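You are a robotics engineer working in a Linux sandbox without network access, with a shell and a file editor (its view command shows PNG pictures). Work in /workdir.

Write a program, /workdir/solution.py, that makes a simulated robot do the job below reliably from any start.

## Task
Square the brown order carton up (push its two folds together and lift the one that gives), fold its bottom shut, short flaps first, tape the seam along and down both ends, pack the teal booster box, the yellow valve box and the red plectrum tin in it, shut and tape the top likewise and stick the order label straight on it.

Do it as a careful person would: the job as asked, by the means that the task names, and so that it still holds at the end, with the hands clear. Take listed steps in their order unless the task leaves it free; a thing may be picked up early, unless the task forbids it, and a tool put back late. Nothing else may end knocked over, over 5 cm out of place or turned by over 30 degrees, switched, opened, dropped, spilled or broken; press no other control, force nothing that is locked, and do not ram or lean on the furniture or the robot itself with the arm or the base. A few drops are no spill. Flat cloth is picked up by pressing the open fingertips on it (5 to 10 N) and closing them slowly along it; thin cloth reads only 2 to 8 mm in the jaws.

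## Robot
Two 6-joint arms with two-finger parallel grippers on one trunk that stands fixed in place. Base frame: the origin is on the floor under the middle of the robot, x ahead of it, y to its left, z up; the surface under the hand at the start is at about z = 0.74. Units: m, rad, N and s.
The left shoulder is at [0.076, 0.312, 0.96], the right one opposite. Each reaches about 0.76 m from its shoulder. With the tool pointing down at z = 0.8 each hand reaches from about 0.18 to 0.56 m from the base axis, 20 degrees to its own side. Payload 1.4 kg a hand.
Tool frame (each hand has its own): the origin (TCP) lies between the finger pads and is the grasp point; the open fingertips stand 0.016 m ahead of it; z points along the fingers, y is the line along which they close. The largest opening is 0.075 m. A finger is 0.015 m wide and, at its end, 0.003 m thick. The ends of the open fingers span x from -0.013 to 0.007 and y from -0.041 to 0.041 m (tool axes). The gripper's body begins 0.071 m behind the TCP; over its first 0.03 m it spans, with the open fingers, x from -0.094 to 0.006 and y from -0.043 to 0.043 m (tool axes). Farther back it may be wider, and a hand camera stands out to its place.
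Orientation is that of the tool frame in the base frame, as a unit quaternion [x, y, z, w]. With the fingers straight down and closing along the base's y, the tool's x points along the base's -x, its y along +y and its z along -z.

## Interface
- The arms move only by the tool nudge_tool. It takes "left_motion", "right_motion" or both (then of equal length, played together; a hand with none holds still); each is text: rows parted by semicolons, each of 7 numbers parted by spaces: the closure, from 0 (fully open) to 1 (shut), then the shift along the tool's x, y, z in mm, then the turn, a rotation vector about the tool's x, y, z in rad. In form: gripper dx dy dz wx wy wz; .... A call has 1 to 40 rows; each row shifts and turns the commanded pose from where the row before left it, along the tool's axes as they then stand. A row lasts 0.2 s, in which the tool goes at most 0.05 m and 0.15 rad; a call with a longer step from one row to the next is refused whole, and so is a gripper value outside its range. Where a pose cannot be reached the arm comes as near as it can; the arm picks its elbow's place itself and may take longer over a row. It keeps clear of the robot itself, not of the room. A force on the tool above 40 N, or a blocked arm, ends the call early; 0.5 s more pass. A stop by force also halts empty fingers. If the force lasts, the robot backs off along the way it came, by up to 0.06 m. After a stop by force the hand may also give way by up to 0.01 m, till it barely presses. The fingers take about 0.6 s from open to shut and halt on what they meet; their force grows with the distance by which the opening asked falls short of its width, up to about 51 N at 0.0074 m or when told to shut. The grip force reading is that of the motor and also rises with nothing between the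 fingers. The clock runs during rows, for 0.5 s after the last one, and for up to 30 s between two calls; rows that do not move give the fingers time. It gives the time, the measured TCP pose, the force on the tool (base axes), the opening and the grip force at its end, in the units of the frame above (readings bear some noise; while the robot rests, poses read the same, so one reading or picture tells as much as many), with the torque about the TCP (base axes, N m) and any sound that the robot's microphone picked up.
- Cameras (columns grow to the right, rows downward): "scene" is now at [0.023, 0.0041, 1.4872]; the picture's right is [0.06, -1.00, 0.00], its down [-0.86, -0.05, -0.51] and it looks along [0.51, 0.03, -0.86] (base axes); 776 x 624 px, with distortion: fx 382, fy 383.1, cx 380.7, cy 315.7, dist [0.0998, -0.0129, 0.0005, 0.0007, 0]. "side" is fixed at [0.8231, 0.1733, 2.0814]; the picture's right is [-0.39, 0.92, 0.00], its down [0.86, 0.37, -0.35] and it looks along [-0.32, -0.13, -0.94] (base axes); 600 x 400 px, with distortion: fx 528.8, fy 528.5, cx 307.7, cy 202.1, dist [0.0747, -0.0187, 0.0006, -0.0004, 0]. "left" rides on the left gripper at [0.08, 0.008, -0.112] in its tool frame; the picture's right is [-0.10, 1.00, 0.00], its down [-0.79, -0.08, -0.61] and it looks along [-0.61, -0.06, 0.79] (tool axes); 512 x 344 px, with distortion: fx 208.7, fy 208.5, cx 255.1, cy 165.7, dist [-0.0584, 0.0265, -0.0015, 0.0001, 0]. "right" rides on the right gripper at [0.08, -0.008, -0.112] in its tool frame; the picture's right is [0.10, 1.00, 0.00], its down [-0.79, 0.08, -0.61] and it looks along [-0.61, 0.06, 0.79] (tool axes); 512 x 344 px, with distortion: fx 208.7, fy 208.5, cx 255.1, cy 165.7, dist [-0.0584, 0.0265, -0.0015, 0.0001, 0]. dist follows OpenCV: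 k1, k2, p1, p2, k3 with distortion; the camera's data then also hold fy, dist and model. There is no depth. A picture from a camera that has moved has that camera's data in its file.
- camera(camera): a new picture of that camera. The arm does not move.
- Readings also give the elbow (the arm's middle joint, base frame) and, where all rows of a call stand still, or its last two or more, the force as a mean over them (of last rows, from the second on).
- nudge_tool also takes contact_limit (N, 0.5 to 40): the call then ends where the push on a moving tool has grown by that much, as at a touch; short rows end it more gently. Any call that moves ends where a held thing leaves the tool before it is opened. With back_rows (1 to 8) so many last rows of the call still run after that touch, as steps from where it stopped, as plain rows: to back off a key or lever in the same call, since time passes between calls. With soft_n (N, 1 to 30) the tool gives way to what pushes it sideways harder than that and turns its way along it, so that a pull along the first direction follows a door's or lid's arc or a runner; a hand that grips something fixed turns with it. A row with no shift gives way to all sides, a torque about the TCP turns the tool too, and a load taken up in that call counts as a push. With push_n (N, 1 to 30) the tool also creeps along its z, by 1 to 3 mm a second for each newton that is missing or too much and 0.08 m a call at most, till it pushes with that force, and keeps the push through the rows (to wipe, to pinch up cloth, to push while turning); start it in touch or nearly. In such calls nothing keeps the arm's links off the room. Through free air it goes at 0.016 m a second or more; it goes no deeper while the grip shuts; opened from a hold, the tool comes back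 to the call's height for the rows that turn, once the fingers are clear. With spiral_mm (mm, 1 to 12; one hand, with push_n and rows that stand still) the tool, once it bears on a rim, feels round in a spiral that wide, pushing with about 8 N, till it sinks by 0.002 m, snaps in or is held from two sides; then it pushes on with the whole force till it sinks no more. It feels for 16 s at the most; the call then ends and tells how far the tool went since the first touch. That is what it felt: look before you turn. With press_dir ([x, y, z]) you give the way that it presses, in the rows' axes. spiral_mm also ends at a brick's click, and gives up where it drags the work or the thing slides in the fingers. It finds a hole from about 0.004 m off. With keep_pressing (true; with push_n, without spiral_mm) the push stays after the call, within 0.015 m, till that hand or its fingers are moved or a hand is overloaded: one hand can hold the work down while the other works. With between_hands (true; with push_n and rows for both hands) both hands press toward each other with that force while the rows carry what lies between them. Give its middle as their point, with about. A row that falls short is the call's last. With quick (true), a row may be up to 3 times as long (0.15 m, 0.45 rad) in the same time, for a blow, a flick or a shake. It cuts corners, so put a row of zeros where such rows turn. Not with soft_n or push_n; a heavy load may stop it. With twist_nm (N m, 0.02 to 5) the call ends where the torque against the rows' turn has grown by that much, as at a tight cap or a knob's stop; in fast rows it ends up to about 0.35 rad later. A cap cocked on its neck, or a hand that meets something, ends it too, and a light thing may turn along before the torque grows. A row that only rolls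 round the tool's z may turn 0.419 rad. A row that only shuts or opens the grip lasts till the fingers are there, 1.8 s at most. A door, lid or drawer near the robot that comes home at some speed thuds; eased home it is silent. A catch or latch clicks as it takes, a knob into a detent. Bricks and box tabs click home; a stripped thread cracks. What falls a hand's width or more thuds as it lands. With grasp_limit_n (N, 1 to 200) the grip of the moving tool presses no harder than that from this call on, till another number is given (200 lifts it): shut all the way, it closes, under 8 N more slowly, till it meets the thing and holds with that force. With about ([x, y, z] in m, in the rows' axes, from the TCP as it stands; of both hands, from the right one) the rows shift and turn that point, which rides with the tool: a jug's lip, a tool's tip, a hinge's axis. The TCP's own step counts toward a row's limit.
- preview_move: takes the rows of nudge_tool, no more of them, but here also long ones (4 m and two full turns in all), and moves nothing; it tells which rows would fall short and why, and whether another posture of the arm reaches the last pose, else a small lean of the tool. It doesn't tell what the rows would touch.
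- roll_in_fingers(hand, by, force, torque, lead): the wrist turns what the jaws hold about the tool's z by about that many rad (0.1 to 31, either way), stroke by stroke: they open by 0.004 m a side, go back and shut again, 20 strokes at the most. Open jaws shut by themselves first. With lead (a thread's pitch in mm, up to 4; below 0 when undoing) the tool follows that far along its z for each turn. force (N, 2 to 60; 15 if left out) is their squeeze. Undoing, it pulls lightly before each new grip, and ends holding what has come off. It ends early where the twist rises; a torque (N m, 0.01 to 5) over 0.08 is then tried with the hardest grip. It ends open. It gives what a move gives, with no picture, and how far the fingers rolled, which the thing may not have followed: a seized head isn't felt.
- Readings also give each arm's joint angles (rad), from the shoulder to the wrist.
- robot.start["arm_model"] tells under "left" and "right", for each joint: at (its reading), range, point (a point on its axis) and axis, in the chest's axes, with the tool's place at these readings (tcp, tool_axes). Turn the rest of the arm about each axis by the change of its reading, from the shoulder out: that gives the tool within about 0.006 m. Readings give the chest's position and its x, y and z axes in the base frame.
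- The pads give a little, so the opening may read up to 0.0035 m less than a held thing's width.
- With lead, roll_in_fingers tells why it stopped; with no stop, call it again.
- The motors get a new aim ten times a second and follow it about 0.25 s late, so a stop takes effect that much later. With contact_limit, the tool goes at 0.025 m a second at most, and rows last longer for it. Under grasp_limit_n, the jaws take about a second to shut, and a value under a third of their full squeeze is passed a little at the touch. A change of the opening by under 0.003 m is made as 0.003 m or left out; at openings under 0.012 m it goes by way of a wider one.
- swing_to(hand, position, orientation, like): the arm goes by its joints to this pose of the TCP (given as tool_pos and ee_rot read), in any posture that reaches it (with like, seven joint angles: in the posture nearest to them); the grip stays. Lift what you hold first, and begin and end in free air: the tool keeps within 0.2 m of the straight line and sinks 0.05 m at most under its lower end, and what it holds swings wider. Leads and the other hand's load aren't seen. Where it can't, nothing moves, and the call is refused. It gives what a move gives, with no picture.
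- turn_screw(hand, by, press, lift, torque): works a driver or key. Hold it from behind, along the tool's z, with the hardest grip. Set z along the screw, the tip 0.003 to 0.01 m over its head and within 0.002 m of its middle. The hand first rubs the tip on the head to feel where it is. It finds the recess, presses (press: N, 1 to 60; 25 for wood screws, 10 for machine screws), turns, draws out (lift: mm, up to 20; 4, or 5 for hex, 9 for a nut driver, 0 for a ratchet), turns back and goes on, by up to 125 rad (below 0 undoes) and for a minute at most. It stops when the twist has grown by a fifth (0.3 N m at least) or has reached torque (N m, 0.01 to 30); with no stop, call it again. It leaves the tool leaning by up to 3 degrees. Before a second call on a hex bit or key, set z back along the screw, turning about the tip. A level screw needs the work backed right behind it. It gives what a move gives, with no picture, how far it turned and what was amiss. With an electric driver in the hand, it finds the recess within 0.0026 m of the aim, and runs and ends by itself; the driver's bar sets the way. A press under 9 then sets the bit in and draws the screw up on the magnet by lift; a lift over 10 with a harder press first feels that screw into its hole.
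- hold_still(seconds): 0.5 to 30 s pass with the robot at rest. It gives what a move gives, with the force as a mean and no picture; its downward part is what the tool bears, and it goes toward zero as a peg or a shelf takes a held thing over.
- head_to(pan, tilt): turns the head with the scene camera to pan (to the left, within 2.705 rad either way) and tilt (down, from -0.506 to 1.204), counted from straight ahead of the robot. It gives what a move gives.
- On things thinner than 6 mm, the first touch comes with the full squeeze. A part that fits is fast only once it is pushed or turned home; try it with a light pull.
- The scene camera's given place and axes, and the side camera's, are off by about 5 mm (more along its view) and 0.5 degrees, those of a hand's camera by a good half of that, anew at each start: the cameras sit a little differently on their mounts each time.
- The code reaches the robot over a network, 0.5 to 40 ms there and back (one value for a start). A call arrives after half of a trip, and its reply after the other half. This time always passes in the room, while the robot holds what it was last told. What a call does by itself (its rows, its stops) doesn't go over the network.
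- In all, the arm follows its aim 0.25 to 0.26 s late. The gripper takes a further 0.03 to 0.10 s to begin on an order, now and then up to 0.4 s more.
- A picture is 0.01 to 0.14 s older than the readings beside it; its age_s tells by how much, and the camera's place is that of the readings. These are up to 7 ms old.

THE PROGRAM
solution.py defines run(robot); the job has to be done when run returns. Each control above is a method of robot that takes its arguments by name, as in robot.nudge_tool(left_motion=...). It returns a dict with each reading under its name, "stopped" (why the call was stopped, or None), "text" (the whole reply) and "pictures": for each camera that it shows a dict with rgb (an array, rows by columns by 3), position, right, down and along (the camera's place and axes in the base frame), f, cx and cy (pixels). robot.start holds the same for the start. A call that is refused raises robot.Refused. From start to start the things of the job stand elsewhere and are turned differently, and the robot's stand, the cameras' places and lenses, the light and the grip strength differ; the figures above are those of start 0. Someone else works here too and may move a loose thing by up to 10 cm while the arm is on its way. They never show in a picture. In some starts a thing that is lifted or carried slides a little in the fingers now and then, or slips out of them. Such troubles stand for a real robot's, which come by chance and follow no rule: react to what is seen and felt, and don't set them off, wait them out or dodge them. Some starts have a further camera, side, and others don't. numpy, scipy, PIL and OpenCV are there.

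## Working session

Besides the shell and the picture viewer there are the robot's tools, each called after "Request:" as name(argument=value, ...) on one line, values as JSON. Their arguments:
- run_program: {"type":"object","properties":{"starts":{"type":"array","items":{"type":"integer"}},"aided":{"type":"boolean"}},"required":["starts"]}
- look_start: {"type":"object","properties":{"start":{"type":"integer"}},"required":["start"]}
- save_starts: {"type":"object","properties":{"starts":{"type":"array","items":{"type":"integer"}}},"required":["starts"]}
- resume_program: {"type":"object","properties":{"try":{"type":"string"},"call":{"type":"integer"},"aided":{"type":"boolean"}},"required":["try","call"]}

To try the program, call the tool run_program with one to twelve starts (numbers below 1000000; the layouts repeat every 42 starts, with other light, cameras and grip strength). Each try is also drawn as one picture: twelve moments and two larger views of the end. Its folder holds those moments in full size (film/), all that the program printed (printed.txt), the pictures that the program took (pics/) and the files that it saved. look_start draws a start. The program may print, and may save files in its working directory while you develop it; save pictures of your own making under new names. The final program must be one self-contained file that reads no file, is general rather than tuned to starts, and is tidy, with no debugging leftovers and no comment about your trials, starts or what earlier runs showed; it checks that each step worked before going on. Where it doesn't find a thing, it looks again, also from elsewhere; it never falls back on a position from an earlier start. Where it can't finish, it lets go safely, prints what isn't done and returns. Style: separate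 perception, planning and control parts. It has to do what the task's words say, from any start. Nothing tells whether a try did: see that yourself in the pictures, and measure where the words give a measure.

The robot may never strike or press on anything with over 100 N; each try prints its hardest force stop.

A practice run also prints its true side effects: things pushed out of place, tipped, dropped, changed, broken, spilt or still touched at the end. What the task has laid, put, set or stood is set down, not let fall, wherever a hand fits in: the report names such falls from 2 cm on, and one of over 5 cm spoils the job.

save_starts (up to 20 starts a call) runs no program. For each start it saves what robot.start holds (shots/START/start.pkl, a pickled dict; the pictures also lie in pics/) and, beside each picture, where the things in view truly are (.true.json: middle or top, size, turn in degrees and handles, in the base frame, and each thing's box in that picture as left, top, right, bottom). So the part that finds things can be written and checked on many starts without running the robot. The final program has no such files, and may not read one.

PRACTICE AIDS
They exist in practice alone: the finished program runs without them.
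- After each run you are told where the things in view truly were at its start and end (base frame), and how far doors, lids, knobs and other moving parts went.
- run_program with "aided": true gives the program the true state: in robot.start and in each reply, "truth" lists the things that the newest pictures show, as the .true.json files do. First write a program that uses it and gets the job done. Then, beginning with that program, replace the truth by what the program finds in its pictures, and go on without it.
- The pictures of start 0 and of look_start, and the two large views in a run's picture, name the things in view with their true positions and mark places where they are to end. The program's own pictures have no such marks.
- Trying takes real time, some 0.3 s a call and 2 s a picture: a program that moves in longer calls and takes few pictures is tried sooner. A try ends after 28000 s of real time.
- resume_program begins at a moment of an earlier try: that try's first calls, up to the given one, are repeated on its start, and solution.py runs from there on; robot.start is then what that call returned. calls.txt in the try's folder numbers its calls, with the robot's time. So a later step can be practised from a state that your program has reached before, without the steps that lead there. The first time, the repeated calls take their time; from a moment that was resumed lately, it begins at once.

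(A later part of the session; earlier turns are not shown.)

```bash
cd /workdir; cat dev/vision.py
```

```text
# ======================================================================================
# Perception: fitting shapes to pictures
# ======================================================================================
class Shape:
    """Edges (pairs of points) and the parallelograms (a corner and two sides) that may hide them."""

    def __init__(self, lines=(), faces=()):
        self.lines, self.faces = np.reshape(lines, (-1, 2, 3)), np.reshape(faces, (-1, 3, 3))

    def __add__(self, other):
        return Shape(np.vstack([self.lines, other.lines]), np.vstack([self.faces, other.faces]))

    def placed(self, T):
        faces = self.faces @ T[:3, :3].T
        faces[:, 0] += T[:3, 3]
        return Shape(at(T, self.lines), faces)

    def hides(self, points, eye):
        corner, u, v = self.faces.transpose(1, 0, 2)
        normal, rays = np.cross(u, v), eye - points
        with np.errstate(divide='ignore', invalid='ignore'):
            part = ((corner * normal).sum(1) - points @ normal.T) / (rays @ normal.T)
            hits = points[:, None] + part[..., None] * rays[:, None] - corner
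            a, b = ((hits * np.cross(p, q)).sum(2) / (normal * normal).sum(1) for p, q in ((v, normal), (normal, u)))
            return ((part * np.linalg.norm(rays, axis=1)[:, None] > 0.006) & (abs(a - 0.5) < 0.5) & (abs(b - 0.5) < 0.5)).any(1)

    def surface(self, spacing):
        def parts(side):
            n = max(1, round(np.linalg.norm(side) / spacing))
            return (np.arange(n) + 0.5) / n

        return np.array([corner + a * u + b * v for corner, u, v in self.faces for a in parts(u) for b in parts(v)])


def loop(points):
    return np.stack([points, np.roll(points, -1, axis=0)], 1)


def panel(corner, u, v):
    return Shape(loop(np.array([corner, corner + u, corner + u + v, corner + v])), [corner, u, v])


def block(size):
    low, sides = -np.asarray(size) / 2, np.diag(size)
    rolled = [np.roll(sides, k, axis=0) for k in range(3)]
    return Shape([[low + i * v + j * w, low + i * v + j * w + u] for u, v, w in rolled for i in (0, 1) for j in (0, 1)],
                 [[low + i * u, v, w] for u, v, w in rolled for i in (0, 1)])


def ring(middle, radius, count=24):
    return middle + radius * np.array([heading(deg) for deg in np.arange(count) * 360 / count])


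def drum(middle, radius, height):
    low, high = (ring(middle + way * height / 2 * Z, radius) for way in (-1, 1))
    return Shape(np.vstack([loop(low), loop(high)]), [[a, b - a, height * Z] for a, b in loop(low)]
                 + [[rim[k], rim[k + 2] - rim[k], rim[k - 10] - rim[k]] for rim in (low, high) for k in range(0, 12, 2)])


class Picture:
    """A camera's picture and the geometry that it was taken with. Its given pose is corrected for how it sits on its
    mount, and for where its carrier really is. It is blind behind each set of points in cover."""

    def __init__(self, shot, mount=np.eye(4), cover=(), carrier=np.eye(4)):
        self.rgb = np.asarray(shot['rgb'], np.float32)
        self.camera = carrier @ pose(shot['position'], np.column_stack([shot['right'], shot['down'], shot['along']])) @ mount
        self.focal = np.array([shot['f'], shot.get('fy', shot['f'])])
        self.centre = np.array([shot['cx'], shot['cy']])
        self.dist = np.array(shot.get('dist', np.zeros(5)), float)
        self.sharp, self.soft = self._channels(0.6) * np.float32([1, 2.5, 1.5]), self._channels(1.2)
        self.free = np.ones(self.rgb.shape[:2], np.float32)
        for points in cover:
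            cv2.fillConvexPoly(self.free, cv2.convexHull(np.int32(self.project(points))), 0)
        self.free = cv2.erode(self.free, np.ones((7, 7)), borderValue=0)

    def _channels(self, blur):
        """Lightness, red over green, and green over blue, all as logarithms: shadows change only the first."""
        red, green, blue = np.log(cv2.GaussianBlur(self.rgb, (0, 0), blur) + 8).transpose(2, 0, 1)
        return np.dstack([(red + green + blue) / 3, red - green, green - blue])

    def near_edge(self):
        step = 2 * np.linalg.norm(np.dstack(np.gradient(self.sharp, axis=(0, 1))), axis=2)
        return cv2.GaussianBlur(cv2.dilate(np.float32(above(step, 0.11, 0.05)), np.ones((5, 5))), (0, 0), 2)

    def project(self, points):
        local = at(inv(self.camera), points)
        depth = np.maximum(local[..., 2], 1e-3)
        x, y = np.clip(local[..., 0] / depth, -2, 2), np.clip(local[..., 1] / depth, -2, 2)
        k1, k2, p1, p2, k3 = self.dist
        r2 = x * x + y * y
        gain = 1 + r2 * (k1 + r2 * (k2 + r2 * k3))
        bent = np.stack([x * gain + 2 * p1 * x * y + p2 * (r2 + 2 * x * x), y * gain + p1 * (r2 + 2 * y * y) + 2 * p2 * x * y], -1)
        return bent * self.focal + self.centre

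    @staticmethod
    def read(image, pixels):
        rows = np.float32(pixels).reshape(-1, pixels.shape[-2], 2)
        values = cv2.remap(image, rows, None, cv2.INTER_LINEAR, borderMode=cv2.BORDER_REPLICATE)
        return values.reshape(pixels.shape[:-1] + image.shape[2:])

    def sample(self, image, points):
        return self.read(image, self.project(points))

    def spots(self, shape):
        """Places every few pixels along the visible edges: the number of each one's edge, and how far along that it is."""
        ends = self.project(shape.lines)
        counts = np.clip(np.round(np.linalg.norm(ends[:, 1] - ends[:, 0], axis=1) / 4), 1, 150).astype(int)
        index, part = np.repeat(np.arange(len(counts)), counts), np.concatenate([(np.arange(n) + 0.5) / n for n in counts])
        points = along_lines(shape, index, part)
        seen = (self.sample(self.free, points) > 0.5) & ~shape.hides(points, self.camera[:3, 3])
        return index[seen], part[seen]

    def edges_across(self, shape, index, part, offsets, likeness=None):
        """For each such place its pixel and normal, and how clear an edge the picture has at each offset from it.
        With a likeness, only edges count at which that changes too."""
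        pixels = self.project(along_lines(shape, index, part))
        along = self.project(along_lines(shape, index, part + 0.01)) - pixels
        along /= np.linalg.norm(along, axis=1, keepdims=True) + 1e-9
        normal = along[:, ::-1] * (1, -1)

        def across(image, shift):
            strip = pixels[:, None] + (offsets[:, None] + shift) * normal[:, None]
            return sum(self.read(image, strip + k * along[:, None]) for k in (-2.5, -1.25, 0, 1.25, 2.5)) / 5

        before, after = across(self.sharp, -1), across(self.sharp, 1)
        step = np.linalg.norm(after - before, axis=2)
        plain = step * (np.exp(before[..., 0]) + np.exp(after[..., 0]))
        peak = (plain > np.roll(plain, 1, axis=1)) & (plain >= np.roll(plain, -1, axis=1))
        peak[:, [0, -1]] = False
        border = 1 if likeness is None else abs(across(likeness, 2) - across(likeness, -2)) / 2
        return pixels, normal, peak * border * step ** 2 / (step ** 2 + 0.07 ** 2)

    def judge(self, shape):
        """How well the picture bears out the visible edges: summed over their length, and as a mean from 0 to 1.
        Edges that fall together count once."""
        index, part = self.spots(shape)
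        if not len(index):
            return 0.0, 0.0
        offsets = np.arange(-2.5, 2.6, FINE)
        pixels, _, clear = self.edges_across(shape, index, part, offsets)
        support, weight = (clear * np.exp(-offsets ** 2 / 3)).max(1), 1 / np.exp(-cdist(pixels, pixels, 'sqeuclidean') / 8).sum(1)
        return weight @ (support - 0.4), np.average(support, weights=weight)

    def pulls(self, shapes, offsets, likeness):
        """For places on the first shape's edges: how far off the other shapes' are, and the picture's edges there."""
        index, part = self.spots(shapes[0])
        check(len(index) > 8, 'the thing is out of view')
        pixels, normal, clear = self.edges_across(shapes[0], index, part, offsets, likeness)
        moved = self.project(np.array([along_lines(shape, index, part) for shape in shapes[1:]]))
        return ((moved - pixels) * normal).sum(2).T, clear

    def fit(self, shape_of, start, spread, windows=(3, 2, 1.2, 0.8), likeness=None):
        return fit_edges([(self, shape_of, likeness)], start, spread, windows)

    def share(self, likeness, points):
        """The mean likeness at those of the points that are in view."""
        free = self.sample(self.free, points)
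        check(free.mean() > 0.2, 'the thing is out of view')
        return np.average(self.sample(likeness, points), weights=free)

    def search(self, patches, level, xs, ys, yaws):
        """The pose in which the points of each patch lie best on their likeness."""
        patches = [(likeness * self.free, points) for likeness, points in patches]
        grids = [np.arange(*grid) for grid in (xs, ys, yaws)]
        for shrink in (3, 9, None):
            places = level_grid(*grids[:2], level).reshape(-1, 3)
            scores = np.array([sum(self.sample(likeness, places[:, None] + points @ turn(Z, deg).T).mean(1)
                                   for likeness, points in patches) for deg in grids[2]])
            row, column = np.unravel_index(scores.argmax(), scores.shape)
            found = (*places[column, :2], grids[2][row])
            if not shrink:
                return flat_pose(*found, level)
            grids = [value + np.arange(-4, 5) * grid[2] / shrink for value, grid in zip(found, (xs, ys, yaws))]

    def adjust(self, shape, T, spread, likeness=None, windows=(4, 2.5, 1.5, 1, 0.7)):
        """The pose near this one at which the shape's edges lie on the picture's. The spread is in m and degrees."""
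        return T @ small_pose(*self.fit(lambda *error: shape.placed(T @ small_pose(*error)), np.zeros(6), spread, windows, likeness))

    def colour(self, *names):
        """From -1 to 1, how much each pixel looks like one of these. Print is smoothed over."""
        light, red, yellow = self.soft.transpose(2, 0, 1)
        light = light - np.percentile(light, 70)
        limits = {'red': [(red, 0.48, 0.12), (red - 1.5 * yellow, 0.05, 0.12)], 'teal': [(-red, 0.2, 0.12)],
                  'yellow': [(yellow - 2 * red, 0.3, 0.15), (yellow, 0.75, 0.15)],
                  'orange': [(red, 0.36, 0.06), (yellow, 0.58, 0.08), (2.5 * red - yellow, 0.0, 0.1)],
                  'white': [(light, -0.3, 0.15), (-yellow, -0.27, 0.06)], 'dark': [(-light, 0.45, 0.15), (-yellow, -0.22, 0.06)]}
        likeness = np.float32(np.max([np.min([above(*limit) for limit in limits[name]], axis=0) for name in names], axis=0))
        return cv2.morphologyEx(likeness, cv2.MORPH_CLOSE, cv2.getStructuringElement(cv2.MORPH_ELLIPSE, (7, 7)))


FINE = 0.25                                                  # pixels between samples across an edge


def fit_edges(views, start, spread, windows):
    """The numbers, about so far from the given ones, for which each view's shape has its edges on its picture's."""
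    start, spread = np.array(start, float), np.array(spread, float)
    change, nudges = np.zeros(len(start)), np.eye(len(start) + 1, len(start), -1) * 0.01
    for window in windows:
        offsets, more = np.arange(-3.5 * window, 3.5 * window, FINE), np.zeros(len(start))
        moves, clear = map(np.vstack, zip(*(picture.pulls([shape_of(*start + (change + d) * spread) for d in nudges], offsets, likeness)
                                            for picture, shape_of, likeness in views)))
        slope = moves / 0.01
        for _ in range(12):
            pull = clear * np.exp(-0.5 * ((offsets - (slope @ more)[:, None]) / window) ** 2)
            weight = 1 / (pull.sum(1) + 0.15) / (2 * window) ** 2
            more = np.linalg.solve((slope.T * weight * pull.sum(1)) @ slope + np.eye(len(start)),
                                   slope.T @ (weight * (pull @ offsets)) - change)
        change += more
    return start + change * spread


def small_pose(x, y, z, *spin):
    return pose([x, y, z], Rotation.from_rotvec(np.radians(spin)).as_matrix())


def along_lines(shape, index, part):
    lines = shape.lines[index]
    return lines[:, 0] + part[:, None] * (lines[:, 1] - lines[:, 0])


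def level_grid(xs, ys, level):
    return np.stack(np.meshgrid(xs, ys, [level], indexing='ij'), -1)[:, :, 0]


def above(values, limit, softness):
    """From -1 well below the limit to 1 well above it."""
    return np.clip((values - limit) / softness, -1, 1)


# ======================================================================================
# Perception: the shapes and colours of the things
# ======================================================================================
PLATE = panel(np.array([-0.079, -0.432, 0.86]), 0.241 * X, 0.864 * Y)


def hand_cover(tool, width):
    """The fingers and the body of a gripper."""
    finger = np.vstack([corners((-0.013, -0.001, 0.012), (0.007, 0.003, 0.017)), corners((-0.03, -0.001, -0.03), (0.007, 0.012, -0.03)),
                        corners((-0.08, -0.001, -0.07), (0.007, 0.024, -0.055))]) + width / 2 * Y
    return [at(tool, part) for part in (finger, finger * (1, -1, 1), corners((-0.094, -0.05, -0.14), (0.008, 0.05, -0.066)))]


def find_mount(picture):
    """How the head camera really sits, from the outline of the plate that the robot's arms stand on."""
    def plate(*error):
        return PLATE.placed(picture.camera @ inv(small_pose(*error)) @ inv(picture.camera))

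    middle = level_grid(np.arange(0.02, 0.13, 0.01), np.arange(-0.15, 0.15, 0.01), 0.86).reshape(-1, 3)
    grey = np.median(picture.sample(picture.soft, middle), axis=0)[1:]
    slope = np.linalg.norm(np.dstack(np.gradient(picture.soft, axis=(0, 1))), axis=2)
    _, regions = cv2.connectedComponents(np.uint8((slope < 0.04) & (np.linalg.norm(picture.soft[..., 1:] - grey, axis=2) < 0.17)))
    own = np.median(picture.sample(np.float32(regions), middle))
    likeness = 2 * cv2.morphologyEx(cv2.dilate(np.float32(regions == own), np.ones((3, 3))), cv2.MORPH_CLOSE, np.ones((5, 5))) - 1
    return small_pose(*picture.fit(plate, np.zeros(6), (0.005, 0.005, 0.01, 0.5, 0.5, 0.5), (8, 5, 3, 2, 1.2, 0.8, 0.6), likeness))


def find_misreading(hand, sights, shape):
    """How an arm's readings are off and how its camera sits, from its pictures of a shape whose place is known.
    A sight is a picture and the tool's reading. Also tells how well the pictures agree then."""
    def seen(picture, reading, *numbers):
        carrier = Misreading(hand, numbers[:9]).true(reading) @ inv(reading)
        return shape.placed(picture.camera @ inv(carrier @ picture.camera @ small_pose(*numbers[9:])))

    def outline_fits(numbers):
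        return sum(picture.sample(picture.near_edge * picture.free, along_lines(view(*numbers), *spots)).sum()
                   for (picture, view, _), spots in zip(views, outlines))

    views = [(picture, functools.partial(seen, picture, reading), None) for picture, reading in sights if len(picture.spots(shape)[0]) > 40]
    check(len(views) > 2, 'the hand does not see the carton')
    outlines = [picture.spots(shape) for picture, *_ in views]
    wrists = itertools.product(np.arange(-7, 7.1, 1.75), np.arange(-4.5, 4.6, 1.5), np.arange(-6, 6.1, 2))
    start = max((np.r_[ZERO, wrist, np.zeros(9)] for wrist in wrists), key=outline_fits)
    numbers = fit_edges(views, start, (*Misreading.DOUBT, 0.0025, 0.0025, 0.004, 0.3, 0.3, 0.3), (6, 4, 3, 2, 1.5, 1))
    return numbers[:9], small_pose(*numbers[9:]), np.mean([picture.judge(view(*numbers))[1] for picture, view, _ in views])


def arm_cover(hand, tool, width):
    joints, cube = chain(hand, nearest_posture(hand, tool))[1], corners(-0.045 * np.ones(3), 0.045 * np.ones(3))
    links = [np.vstack([a + cube, b + cube]) for a, b in zip(joints, [*joints[1:5], at(tool, (-0.044, 0, -0.12))])]
    return links + hand_cover(tool, width) + [at(tool, corners((0, -0.02, -0.135), (0.1, 0.02, -0.09)))]


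def tube_shape(angle, upper=(0, 0, 0, 0), lower=True):
    """The carton standing round its middle. The upper flaps' angles: left and right end, left and right flank."""
    across = WIDTH / 2 * heading(angle)
    inner = np.array([-LENGTH / 2 * X + across, -LENGTH / 2 * X - across, LENGTH / 2 * X - across, LENGTH / 2 * X + across])
    shape = Shape()
    for (start, end), folded, long in zip(loop(inner), np.take(upper, (0, 3, 1, 2)), (0, 1, 0, 1)):
        along = unit(end - start)
        out, half = np.cross(along, Z), (HEIGHT + 0.001) / 2 - BOARD * (1 - long)
        start, side = start + BOARD * out, end - start
        wall = panel(start - half * Z, side, 2 * half * Z)
        up = cos(folded) * Z - sin(folded) * out
        hinge = start + half * Z + BOARD / 2 * (np.cross(along, up) - out) + SLOT * along
        flap = panel(hinge, side - 2 * SLOT * along, (FLAP + 0.0015 * long) * up)
        foot = panel(start - half * Z + SLOT * along, side - 2 * SLOT * along, -(FLAP + 0.0015 * long) * Z)
        shape += Shape(flap.lines[int(folded < 25):], flap.faces) + Shape(wall.lines[[3] if lower else [0, 3]], wall.faces)
        shape += Shape(foot.lines[1:], foot.faces) if lower else Shape()
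    return shape


SLOT = 0.002


def lying_tube(angle):
    return tube_shape(angle).placed(pose(BOARD * Z + WIDTH / 2 * (cos(angle) * X + sin(angle) * Z), turn(X, 90)))


def standing_carton(level, flaps, angle=90):
    return tube_shape(angle, flaps, level == BOTTOM_UP).placed(pose((level - (HEIGHT + 0.001) / 2) * Z))


def card_likeness(picture):
    """Card is a little redder than the table's wood, in light and shade alike. Tape and deep shadow tell nothing."""
    light, red, yellow = picture.soft.transpose(2, 0, 1)
    table = picture.sample(picture.soft, level_grid(np.arange(0.38, 0.8, 0.01), np.arange(-0.5, 0.3, 0.01), TABLE)).reshape(-1, 3)
    table = table[table[:, 2] > 0.7 * np.median(table[:, 2])]
    tint = red - 0.5 * yellow - np.percentile(table[:, 1] - 0.5 * table[:, 2], 30)
    likeness = np.minimum(above(tint, 0.03, 0.02), above(yellow, 0.55 * np.median(table[:, 2]), 0.04))
    likeness[(red > np.median(table[:, 1]) + 0.25) | (light < np.median(table[:, 0]) - 1.5)] = 0
    return likeness


Sighting = collections.namedtuple('Sighting', 'pose shape angles evidence support')


def fit_carton(picture, shape_of, T, angle, doubt):
    """The shape depends on the angle between the walls."""
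    x, y, yaw, angle = picture.fit(lambda x, y, yaw, angle: shape_of(angle).placed(flat_pose(x, y, yaw)),
                                   (*T[:2, 3], yaw_of(T), angle), (0.01, 0.01, 4, doubt))
    T, shape = flat_pose(x, y, yaw), shape_of(angle)
    return Sighting(T, shape, angle, *picture.judge(shape.placed(T)))


def best_sighting(sightings):
    return max(sightings, key=lambda sighting: sighting.evidence)


def search_carton(picture, likeness, shape, yaws):
    """By its colour, and by the edges that are in view when it stands in the middle of the table."""
    outline = along_lines(shape, *picture.spots(shape.placed(flat_pose(0.43, 0, np.mean(yaws[:2])))))
    return picture.search([(likeness, shape.surface(0.035)), (picture.near_edge, outline[::3])], TABLE,
                          (0.26, 0.66, 0.015), (-0.27, 0.28, 0.015), yaws)


def find_tube(picture, yaws):
    """The carton flat or lying as a tube, with the angle that it is opened to."""
    likeness = card_likeness(picture)
    return best_sighting(fit_carton(picture, lying_tube, search_carton(picture, likeness, lying_tube(angle), yaws), angle, doubt)
                         for angle, doubt in [(2, 0.5), *[(deg, 5) for deg in (15, 30, 45, 60)], *[(deg, 2.5) for deg in (72, 80, 87, 94, 101)]])


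OPEN, SHUT = (0, 0, 0, 0), (93, 93, 90, 90)
STAGES = (OPEN, (93, 93, 0, 0), (93, 93, 0, 54), (93, 93, 54, 54), SHUT)


def find_carton(picture, level, yaws, stages=STAGES):
    """The standing carton, with the angles of its upper flaps."""
    likeness, found = card_likeness(picture), []

    def fit(flaps, T):
        return fit_carton(picture, functools.partial(standing_carton, level, flaps), T, 90, 2)._replace(angles=flaps)

    for flaps in stages:
        found.append(fit(np.array(flaps), search_carton(picture, likeness, standing_carton(level, flaps), yaws)))
    best = best_sighting(found)
    for _ in range(2 * (len(stages) > 1)):
        flaps = best.angles
        for k in (3, 2, 1, 0):
            options = [np.where(np.arange(4) == k, angle, flaps) for angle in range(-9, 110 if k < 2 else 91, 3)]
            flaps = max(options, key=lambda option: picture.judge(standing_carton(level, option).placed(best.pose))[0]
                        - 3 * (abs(option[k] - flaps[k]) > 12))
        best = fit(flaps, best.pose)
    return best


def along_the_seam(level):
    return [(along, level + BOARD / 2) for along in np.arange(-0.1, 0.101, 0.01)]


def taped_part(picture, C, places, contrast):
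    """Of these places (along the carton, height) on its middle line. Tape is yellower than the card beside it."""
    yellow = picture.sample(picture.soft[..., 2], at(C, [[(x, aside, z) for aside in (-0.055, -0.007, 0.007, 0.055)] for x, z in places]))
    note(np.percentile(yellow[:, 1:3].min(1) - yellow[:, [0, 3]].min(1), [10, 50]).round(2))
    return np.mean(yellow[:, 1:3].min(1) > yellow[:, [0, 3]].min(1) + contrast)


TAPE_ROLL = drum(ROLL, ROLL_RADIUS, 0.048) + Shape(loop(ring(ROLL + 0.025 * Z, 0.0375)))
GUN = block((0.122, 0.021, 0.032)).placed(pose(0.003 * X)) + TAPE_ROLL + drum(ROLLER, ROLLER_RADIUS, 0.048)
GUN_TOPS = (('red', level_grid(np.arange(-0.05, 0.06, 0.01), (-0.006, 0.006), 0.016).reshape(-1, 3)),
            ('red', np.vstack([ring(ROLL + 0.025 * Z, radius, 12) for radius in (0.012, 0.03)])), ('orange', ring(ROLL + 0.024 * Z, 0.046)))
LABEL_SHAPE = panel(-LABEL / 2, LABEL * X, LABEL * Y)
LABEL_TOPS = (('white', LABEL_SHAPE.surface(0.01)),
              ('dark', np.array([[x, y, -0.002] for x in np.arange(-0.02, 0.07, 0.01) for y in (-0.045, 0.045)]
                                + [[0.066, y, -0.002] for y in np.arange(-0.04, 0.041, 0.01)])))
FROM_THE_HEAD = (0.005, 0.005, 0.0005, 0.1, 0.1, 4)         # doubt about the pose of a thing that lies level
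FROM_THE_HAND = (0.006, 0.006, 0.006, 2.5, 2.5, 4)
ANYWHERE = ((0.2, 0.85, 0.012), (-0.6, 0.48, 0.012))


def around(T, distance=0.03, angle=15):
    """Search ranges round a pose."""
    return *[(v - distance, v + distance + 0.001, distance / 6) for v in T[:2, 3]], (yaw_of(T) - angle, yaw_of(T) + angle + 1, angle / 3)


def find_coloured(picture, shape, tops, outline, level, ranges, doubt):
    """The pose of a thing, first by the colours of its top, then by its outline."""
    patches = [(picture.colour(name), points) for name, points in tops]
    T = picture.adjust(shape, picture.search(patches, level, *ranges), doubt, picture.colour(*outline))
    match = np.mean([picture.share(likeness, at(T, points)) for likeness, points in patches])
    note(match)
    check(match > 0.4, 'the thing is not there')
    return flat_pose(*T[:2, 3], yaw_of(T), T[2, 3])


def find_gun(picture, ranges, doubt):
    return find_coloured(picture, GUN, GUN_TOPS, ('red', 'orange'), GUN_LEVEL, ranges, doubt)


def find_label(picture, ranges, doubt):
    return find_coloured(picture, LABEL_SHAPE, LABEL_TOPS, ('white',), LABEL_LEVEL, ranges, doubt)


def find_item(picture, name, ranges, doubt):
    colour, shape = name.split()[0], block(ITEMS[name])
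    return find_coloured(picture, shape, [(colour, shape.surface(0.014))], (colour, 'white'), TRAY_LEVEL + ITEMS[name][2] / 2, ranges, doubt)


def find_table_edge(picture):
    """How far ahead the table begins: the farthest strong step from dark to light that runs all along."""
    xs = np.arange(0.14, 0.42, 0.002)
    light = np.log(picture.sample(picture.rgb, level_grid(xs, np.arange(-0.45, 0.25, 0.004), TABLE))[..., 0] + 10)
    steps = np.median(light[6:] - light[:-6], axis=1)
    strong = np.flatnonzero(steps > 0.5 * steps.max())
    return xs[3 + strong[-1]] - 0.004


def find_clutter(picture, edge):
    """Points round whatever stands on the table and is less brown than it."""
    xs, ys = np.arange(edge + 0.015, 0.75, 0.004), np.arange(-0.33, 0.40, 0.004)
    colours = cv2.blur(picture.sample(picture.rgb, level_grid(xs, ys, TABLE)), (3, 3))
    blueness = (colours[..., 2] + 3) / (colours[..., 0] + 3)
    other = (blueness > 1.45 * np.percentile(blueness, 30)).astype(np.uint8)
    other = cv2.morphologyEx(other, cv2.MORPH_OPEN, np.ones((3, 3), np.uint8))
    rows, columns = np.nonzero(other - cv2.erode(other, np.ones((3, 3), np.uint8)))
    return np.column_stack([xs[rows], ys[columns]])
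```

```bash
cd /workdir; cat dev/moves.py
```

```text
# ======================================================================================
# Planning: how the hands are held
# ======================================================================================
def resting(hand):
    """Drawn back to the side, out of the head camera's view of the table."""
    out = heading(-40 * side(hand))
    return pose(shoulder(hand) + 0.22 * out + 0.06 * Z, pointing(out, 70))


def leaning(towards, lean):
    """The tool pointing down with its tip swung this way, along which the jaws close."""
    return axes(sin(lean) * towards - cos(lean) * Z, x=np.cross(towards, Z))


def direction(C, local):
    return C[:3, :3] @ np.asarray(local, float)


class Drag:
    """Slides the carton over the table under two fingertips."""

    def __init__(self, start, end, spots):
        self.start, self.end, self.spots = start, end, spots
        line = unit(direction(blend(start, end, 0.5), (spots['right'] - spots['left']) * (1, 1, 0)))
        self.R = {h: eased(h, [at(start, p), at(end, p) + 0.04 * Z, at(start, p) + 0.04 * Z], leaning(line, -20 * side(h)))
                  for h, p in spots.items()}

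    def goals(self, done, press=0.0, pull=0.0, up=0.0):
        before, now, after = (blend(self.start, self.end, done + d) for d in (-0.01, 0, 0.01))
        ways = {h: at(after, p) - at(before, p) for h, p in self.spots.items()}
        longest = max(map(np.linalg.norm, ways.values()))
        return {h: touch(at(now, p) + up * Z, self.R[h], pull * ways[h] / longest - press * Z) for h, p in self.spots.items()}


class Squaring:
    """Raises the flat carton to a tube: the left tip stands against the left fold, the right hand takes the other.
    The carton only gives if the line of the push runs through both creases, so each fold is met by a fingertip's edge."""
    WAYS = ((0.0, 20), (-0.0015, 24), (0.0015, 26))                 # m over the right crease, N
    START = ((2, 8), (8, 13))                                       # degrees, N
    RAISE = ((50, 12), (65, 10), (80, 8))
    FLAT = 18                                                       # degrees, up to which it counts as flat
    STOP = NAIL - 0.003 * Y

    def __init__(self, C, way):
        self.C, self.along = C, C[:3, 0]
        self.higher, force = way
        self.give = ((8, force), (16, force - 3), (25, 15), (35, 13))
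        self.left = eased('left', [self.left_fold() + up * Z for up in (0, 0.025)], leaning(self.along, 27))

    @staticmethod
    def opening(angle):
        return float(np.interp(angle, (35, 80), (JAWS, 0.05)))

    def pad(self, angle):
        return NAIL - self.opening(angle) / 2 * Y - np.interp(angle, (16, 50), (0, 0.004)) * Z

    def right(self, angle):
        lean = np.interp(angle, (2, 12, 35, 65), (20, 15, 16, 30))
        return eased('right', [self.corner(a) + 0.03 * Z for a in (0, angle)], leaning(self.along, -lean))

    def left_fold(self):
        return at(self.C, (-LENGTH / 2, 0, 0))

    def corner(self, angle):
        return at(self.C, (LENGTH / 2 + WIDTH * cos(angle), 0, BOARD + WIDTH * sin(angle)))

    def stop(self, push=0.0, press=0.0, back=0.0, up=0.0):
        return touch(self.left_fold() - back * self.along + up * Z, self.left, push * self.along - press * Z, self.STOP)

    def beside(self, angle, back, up, press=0.0):
        return touch(self.corner(angle) + back * self.along + up * Z, self.right(angle), -press * Z, self.pad(angle))

    def push(self, angle, force, rise):
        line = unit(self.corner(angle) - self.left_fold() - BOARD * Z)
        return {'left': self.stop(force * line @ self.along, 4),
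                'right': touch(self.corner(angle) + rise * Z, self.right(angle), -force * line, self.pad(angle))}

    def straddle(self, angle, press=0.0, torque=0.4):
        """The right hand astride the upper right corner, one tip on the top and one on the wall."""
        up, over = cos(angle) * self.along + sin(angle) * Z, cos(angle) * Z - sin(angle) * self.along
        pitch, outer = max(55, angle / 2), NAIL - self.opening(angle) / 2 * Y
        below = self.opening(angle) * cos(pitch) / sin(angle)
        place = self.corner(angle) - below * up - BOARD * over
        R = eased('right', place, leaning(self.along, pitch - 90), outer, margin=0.15)
        return Goal(pose(place - R @ outer, R), torque / (WIDTH - below / 2) * over - press * Z)


def standing_up(tube, end, done, lift):
    """The right hand's pose while it tips the tube onto its far end, holding the upper flap at the near end."""
    floor = blend(tube, end, done)
    R = floor[:3, :3] @ turn(X, -90 * done)
    middle = floor[:3, 3] + (np.abs(R[2]) @ (END, HEIGHT / 2 + FLAP, FLANK) + lift) * Z
    bent = turn(X, 15 * done - 25)
    grip = pose((0, -HEIGHT / 2, FLANK - BOARD / 2) - 0.052 * bent[:, 1], bent @ axes(cos(58) * Y - sin(58) * X, y=-Z))
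    return pose(middle, R) @ grip


ENDS = {'left': -X, 'right': X}
FLANKS = {'left': Y, 'right': -Y}


def on_flap(C, level, out, angle, along, off=0.0):
    """A place on the outer face of the flap on this side, folded in by this angle, and that face's normal."""
    hinge = at(C, out * (END - BOARD / 2, FLANK - BOARD / 2, 0) + level * Z)
    out = direction(C, out)
    normal = sin(angle) * Z + cos(angle) * out
    return hinge + along * (cos(angle) * Z - sin(angle) * out) + (BOARD / 2 + off) * normal, normal


def press_short_flaps(C, level, angle, force=0.0, off=0.0):
    pitch, along = np.interp(angle, (0, 25, 100, 140), (50, 55, 62, 72)), np.interp(angle, (75, 125), (0.055, 0.045))
    goals = {}
    for hand, out in ENDS.items():
        place, normal = on_flap(C, level, out, angle, along, off)
        goals[hand] = touch(place, eased(hand, place, pointing(-direction(C, out), pitch), margin=0.15), -force * normal)
    return goals


class LongFlap:
    """One hand folds the long flap on its side, the other stands against the opposite side, just above its hinge if
    the flap there is still upright. Each pushes along the line from its wrist to its tip, in which the arm is stiffest.
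    The packed boxes keep the near short flap from being creased deeply, so it springs up and would jam the first long
    flap. Then the other hand stands astride the opposite long flap, and its inner finger holds the short one down."""
    PUSHES = ((8, 5.5), (18, 6.5), (30, 7), (42, 7.5), (55, 8), (70, 8.5), (82, 9), (90, 11))     # degrees, N

    def __init__(self, C, level, hand, other_angle):
        self.C, self.level, self.hand, self.other = C, level, hand, other_hand(hand)
        self.stop = 0.015 if other_angle < 25 else -0.017
        self.astride = level == UPRIGHT and other_angle < 25
        self.openings = {hand: 0, self.other: 0.04 * self.astride}
        self.inward = {h: -direction(C, out) for h, out in FLANKS.items()}
        self.play = dict.fromkeys(HANDS, 0.0)

    def _straddle(self, force, off, up=0.0):
        inward, along = self.inward[self.other], self.C[:3, 0]
        place = at(self.C, (FLANK + min(off, 0.016) - self.play[self.other]) * FLANKS[self.other] + (-0.052, 0, self.level - 0.006 + up))
        R = axes(sin(13) * along + sin(4) * inward - Z, x=-along)
        return touch(place, eased(self.other, place, R, axis=R[:, 1]), force * inward - 1.5 * Z * (not up), NAIL - side(self.other) * 0.02 * Y)

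    def _press(self, hand, angle, along, force, off):
        if self.astride and hand == self.other:
            return self._straddle(force, off)
        place = on_flap(self.C, self.level, FLANKS[hand], angle, along, off)[0] + self.play[hand] * self.inward[hand]
        place -= 0.025 * self.astride * self.C[:3, 0]
        normal, facing = (on_flap(self.C, self.level, FLANKS[hand], a, 0)[1] for a in (0.92 * angle, np.clip(angle - 10, 15, 65)))
        R = axes(sin(13) * self.C[:3, 0] - cos(13) * facing, x=-self.C[:3, 0])
        return touch(place, eased(hand, place, R, margin=0.15, axis=R[:, 1]), -force * normal)

    def clear(self):
        goals = {h: self._press(h, 0, 0.08, 0, 0.055) for h in HANDS}
        return {**goals, self.other: self._straddle(0, 0.016, 0.115)} if self.astride else goals

    def walls(self, force=0.0, off=0.0):
        return {h: self._press(h, 0, -0.02, force, off) for h in HANDS}

    def goals(self, angle, force=0.0, off=0.0, shift=0.0):
        flap = self._press(self.hand, angle, np.interp(angle, (0, 30, 90), (0.054, 0.058, 0.052)), force, off)
        return {self.hand: flap.shifted(shift * self.inward[self.hand]),
                self.other: self._press(self.other, 0, self.stop, force * cos(0.92 * angle), off)}


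def flap_pinch(C, level):
    """The left hand's grip on the long flap nearest to the right hand."""
    return pose(on_flap(C, level, -Y, 0, 0.052, -BOARD / 2)[0], pointing(C[:3, 0], 45 if level == BOTTOM_UP else 60))


class Lane:
    """The tape's way over the carton: s runs along the seam towards the robot, z up from the carton's top."""
    WALL, TOP = END + ROLLER_RADIUS, ROLLER_RADIUS                   # of the roller's middle
    FLEX = 0.0011                                                    # m / N that the roller yields unread

    def __init__(self, C, level):
        self.travel, self.across = -C[:3, 0], -C[:3, 1]
        self.top, self.tail, self.grip = at(C, (level + BOARD / 2) * Z), TAILS[level], TAPING
        self.ahead = self.higher = self.drift = 0.0                  # of the reading, from the roller itself

    def place(self, s, z, aside=0.0):
        return self.top + s * self.travel + aside * self.across + z * Z

    def gun(self, s, z, lean, forward=0.0, up=0.0, aside=0.0):
        """The roller at this place, the gun standing on it and leaning towards the robot."""
        R = axes(self.across, x=-sin(lean) * self.travel - cos(lean) * Z)
        place = self.place(s + self.ahead, z + self.higher, aside - self.drift)
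        return Goal(pose(place - R @ ROLLER, R) @ self.grip, forward * self.travel + up * Z, at(inv(self.grip), ROLLER))

    def roller(self, tool):
        """Its s, its z, and how far it is to the side."""
        place = at(tool @ inv(self.grip), ROLLER) - self.top
        return place @ self.travel - self.ahead, place[2] - self.higher, place @ self.across

    def over_both_flaps(self, z, press=0.0, aside=0.0):
        return touch(self.place(0.05, z, aside), pointing(-self.travel, 60), -press * Z)

    def beside_the_tape(self, z, press=0.0):
        R = eased('left', self.place(0, 0, -0.062), pointing(turn(Z, 40) @ self.across, 48), axis=Z)
        return touch(self.place(0, z, -0.062), R, -press * Z)


class Flip:
    """Turns the carton end over end: it is lifted between two fingertips near its lower far end, and swings round."""
    RISE = ((-0.025, 0.082), (-0.005, 0.13), (0.01, 0.16), (0.005, 0.19))      # towards the robot, up
    SINK = ((0.005, 0.172), (0.02, 0.155), (0.04, 0.13), (0.06, 0.105))

    def __init__(self, C):
        self.C, self.R = C, {}
        self.inward = {h: -direction(C, out) for h, out in FLANKS.items()}
        self.play = dict.fromkeys(HANDS, 0.0)
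        for hand, inward in self.inward.items():
            places = [self.place(hand, s, z, off) for s, z in self.RISE + self.SINK for off in (0, 0.02)]
            options = [axes(cos(pitch) * turn(Z, -side(hand) * swivel) @ inward - sin(pitch) * Z, x=-C[:3, 0] - 0.4 * Z)
                       for swivel in range(-15, 31, 3) for pitch in range(9, 25, 3)]
            self.R[hand] = min(options, key=lambda R: np.degrees(np.arccos(R[:, 2] @ inward)) + 150 * max(0, 0.2 - reach(hand, places, R)))

    def place(self, hand, s, z, off):
        return at(self.C, (FLANK + off - self.play[hand]) * FLANKS[hand] + (-s, 0, z))

    def clasp(self, s, z, force=0.0, off=0.0):
        return {h: touch(self.place(h, s, z, off), self.R[h], force * (0.1 * Z + self.inward[h])) for h in HANDS}

    def walls(self, force=0.0, off=0.0):
        return self.clasp(*self.RISE[0], force, off)

    def clear(self, s):
        places = {h: self.place(h, s, 0.2, 0.05) for h in HANDS}
        return {h: touch(p, eased(h, p, self.R[h], margin=0.15, axis=Z)) for h, p in places.items()}


def tilted(along, tilt, lean):
    """The tool pointing down with its x along this line, its tip swung that way by tilt and to the left by lean."""
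    return turn(along, lean) @ pointing(along, 90 - tilt)


class Packing:
    """The left hand takes an item across its width and sets it on the carton's floor. The hand is nearly as long as
    the carton, so an item that goes to an end is held off its middle."""
    PLACES = {'teal booster box': (0.015, 0.0, 1, 0),               # the grip along the item and along the carton, row, tilt
              'yellow valve box': (0.037, -0.005, -1, 0),
              'red plectrum tin': (-0.022, 0.038, -1, 25)}

    def __init__(self, name, item, C, manner=None):
        self.C, self.size = C, ITEMS[name]
        off_middle, self.s, self.row, tilt = self.PLACES[name]
        self.tilt = next((deg for deg in range(tilt, 45) if solve('left', self._tool(self.s, 1, 0.05, deg))[1] > 0.06), 45)
        height = self.size[2] / 2 + 0.016 - min(0.022, self.size[2] - 0.005)

        def pick(way, tilt, lean):
            along = way * item[:3, 0]
            return pose(item[:3, 3] + off_middle * along + height * Z, tilted(along, self.tilt + tilt, lean))

        def cost(option):
            margin = min(solve('left', shifted(pick(*option), up * Z))[1] for up in (0, 0.06))
            return abs(option[1]) + 1.5 * abs(option[2]) + 500 * max(0, 0.1 - margin)

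        way, tilt, _ = self.manner = manner or min(itertools.product((1, -1), range(-30, 31, 3), range(-21, 22, 3)), key=cost)
        self.pick = pick(*self.manner)
        self.held = inv(pick(way, tilt, 0)) @ pose(item[:3, 3], axes(Z, x=way * item[:3, 0]))

    def _tool(self, s, aside, z, tilt):
        lateral = aside * self.row * (WIDTH / 2 - self.size[1] / 2 - 0.016)
        return pose(at(self.C, (s, lateral, z)), tilted(self.C[:3, 0], tilt, 12 * aside * self.row))

    def _holding(self, s, aside, z):
        """With the item's lowest corner at this height."""
        for tilt in range(self.tilt, 60):
            T = self._tool(s, aside, z, tilt)
            T = shifted(T, (T[2, 3] - at(T @ self.held, corners(-self.size / 2, self.size / 2))[:, 2].min()) * Z)
            if solve('left', T)[1] > 0.05:
                break
        return T

    def way_in(self):
        entry = np.clip(self.s, 0.005, 0.033)
        return [self._holding(*stage) for stage in ((entry, 0, UPRIGHT + FLAP + 0.025), (entry, 0, 0.14), (entry, 0.3, 0.09),
                                                    (self.s, 1, 0.06), (self.s, 1, FLOOR))]

    def raised(self, height):
        """Above the tray."""
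        place = self.pick[:3, 3] * (1, 1, 0) + height * Z
        return pose(place, eased('left', place, self.pick[:3, :3], ZERO))


def looking_into(C):
    place = at(C, (0.02, 0, UPRIGHT + FLAP + 0.06))
    return pose(place, eased('left', place, tilted(C[:3, 0], -10, 0), ZERO))


HAND_BALLS = np.array([[x, y, -0.085, 0.026] for x in (-0.07, -0.02) for y in (-0.022, 0.022)]       # middle, radius
                      + [[-0.028, 0, -0.04, 0.026], [-0.008, 0, -0.005, 0.012], [-0.044, 0, -0.125, 0.033],
                         [-0.044, 0, -0.166, 0.04], [0.08, 0, -0.112, 0.02], [0.035, 0, -0.125, 0.012]])


def gap_to_shut_carton(tool, C):
    local = at(inv(C) @ tool, HAND_BALLS[:, :3])
    beyond = np.maximum(np.abs(local - (0, 0, UPRIGHT / 2)) - (END, FLANK, UPRIGHT / 2 + BOARD), 0)
    return (np.linalg.norm(beyond, axis=1) - HAND_BALLS[:, 3]).min()


class Labelling:
    """The right hand pinches the end of the label that stands out from its feeder, peels it upward and lays it on the
    carton far end first. The left hand presses it on."""
    BITE, FREE = 0.01, 0.102                                         # of the label in the jaws, and ahead of them
    PEEL = ((0.002, 0.015, 30), (0.008, 0.035, 40), (0.018, 0.06, 45), (0.03, 0.09, 45), (0.03, 0.13, 35))
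    MIDDLE = np.array([0.0, -0.028, UPRIGHT + BOARD / 2])

    def __init__(self, label, C, roll, swivel):
        self.label, self.C, self.roll, self.swivel = label, C, roll, swivel

    def _grip(self, frame, place, pitch):
        R = turn(Y, pitch - 27) @ turn(Z, self.swivel) @ axes(cos(27) * X - sin(27) * Z, x=self.roll * Y)
        return touch(at(frame, place), frame[:3, :3] @ R).T

    def pinch(self, ahead=0.0, up=0.0, pitch=27):
        return self._grip(self.label, (self.BITE - LABEL[0] / 2 + ahead, 0, up), pitch)

    def way_to_pinch(self):
        T = self.pinch()
        return [shifted(T, up * Z - back * T[:3, 2]) for back, up in ((0.05, 0.07), (0.04, 0), (0, 0))]

    def lay(self, slope, up=0.0, back=0.0):
        far_end = self.MIDDLE + LABEL[0] / 2 * X
        return self._grip(self.C, far_end + self.FREE * (sin(slope) * Z - cos(slope) * X) + (-back, 0, up), 30)

    def press(self, along, force=0.0, up=0.0, across=0.0):
        R = eased('left', at(self.C, self.MIDDLE + [[-0.05, 0, 0], [0.05, 0, 0.05]]), pointing(direction(self.C, heading(-70)), 38), axis=Z)
        return touch(at(self.C, self.MIDDLE + (along, across, up)), R, -force * Z)

    def cost(self):
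        way = self.way_to_pinch()
        margin = min(solve('right', T)[1] for T in way + [self.pinch(*self.PEEL[3]), self.lay(42, 0.02), self.lay(4, back=0.04)])
        gap = min(gap_to_shut_carton(T, self.C) for T in way)
        return 3 * lack(margin, wanted=0.15) + 3 * lack(gap) + (self.swivel / 15) ** 2


def plan_labelling(room, label, C):
    """How to take the label, and where the carton has to stand to be out of that hand's way and within its reach."""
    def cost(spot):
        distance, angle = apart(C, spot)
        gaps = [room.gap(blend(C, spot, f), (-END, -FLANK), (END, FLANK)) for f in (0.5, 1)]
        front = at(spot, corners((-END, -FLANK, 0), (END, FLANK, 0)))[:, 0].min()
        return lack(*gaps, front + 0.04 - room.edge, wanted=0.02) + 0.3 * (distance > 0) + (distance / 0.12) ** 2 + (angle / 60) ** 2

    spots = [flat_pose(x, y, deg) for x in np.arange(0.34, 0.5, 0.02) for y in np.arange(-0.12, 0.13, 0.02) for deg in range(-40, 31, 10)]
    best, least = None, np.inf
    for price, spot in sorted(((cost(spot), spot) for spot in [C] + spots), key=lambda pair: pair[0]):
        if price >= least:
            break
        for roll, swivel in itertools.product((1, -1), (0, -12, 12, -24, 24)):
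            plan = Labelling(label, spot, roll, swivel)
            total = price + plan.cost() if price + (swivel / 15) ** 2 < least else np.inf
            if total < least:
                best, least = plan, total
    return best


def plan_packing_spot(room, C):
    """Near where the carton stands, but so that the left hand can reach straight down into it."""
    def cost(spot):
        margin = solve('left', pose(at(spot, (0, -0.04, 0.05)), tilted(spot[:3, 0], 3, -12)))[1]
        front = at(spot, corners((-END, -FLANK, 0), (END, FLANK, 0)))[:, 0].min()
        return (lack(room.gap(spot, (-END, -FLANK), (END, FLANK)), front + 0.04 - room.edge) + 2 * lack(margin, wanted=0.12)
                + (apart(C, spot)[0] / 0.12) ** 2 + (apart(C, spot)[1] / 40) ** 2)

    best = min((flat_pose(x, y, deg) for x in np.arange(0.35, 0.49, 0.01) for y in np.arange(-0.08, 0.1, 0.01)
                for deg in range(-50, -9, 10)), key=cost)
    return C if cost(C) < cost(best) + 0.5 else best
```

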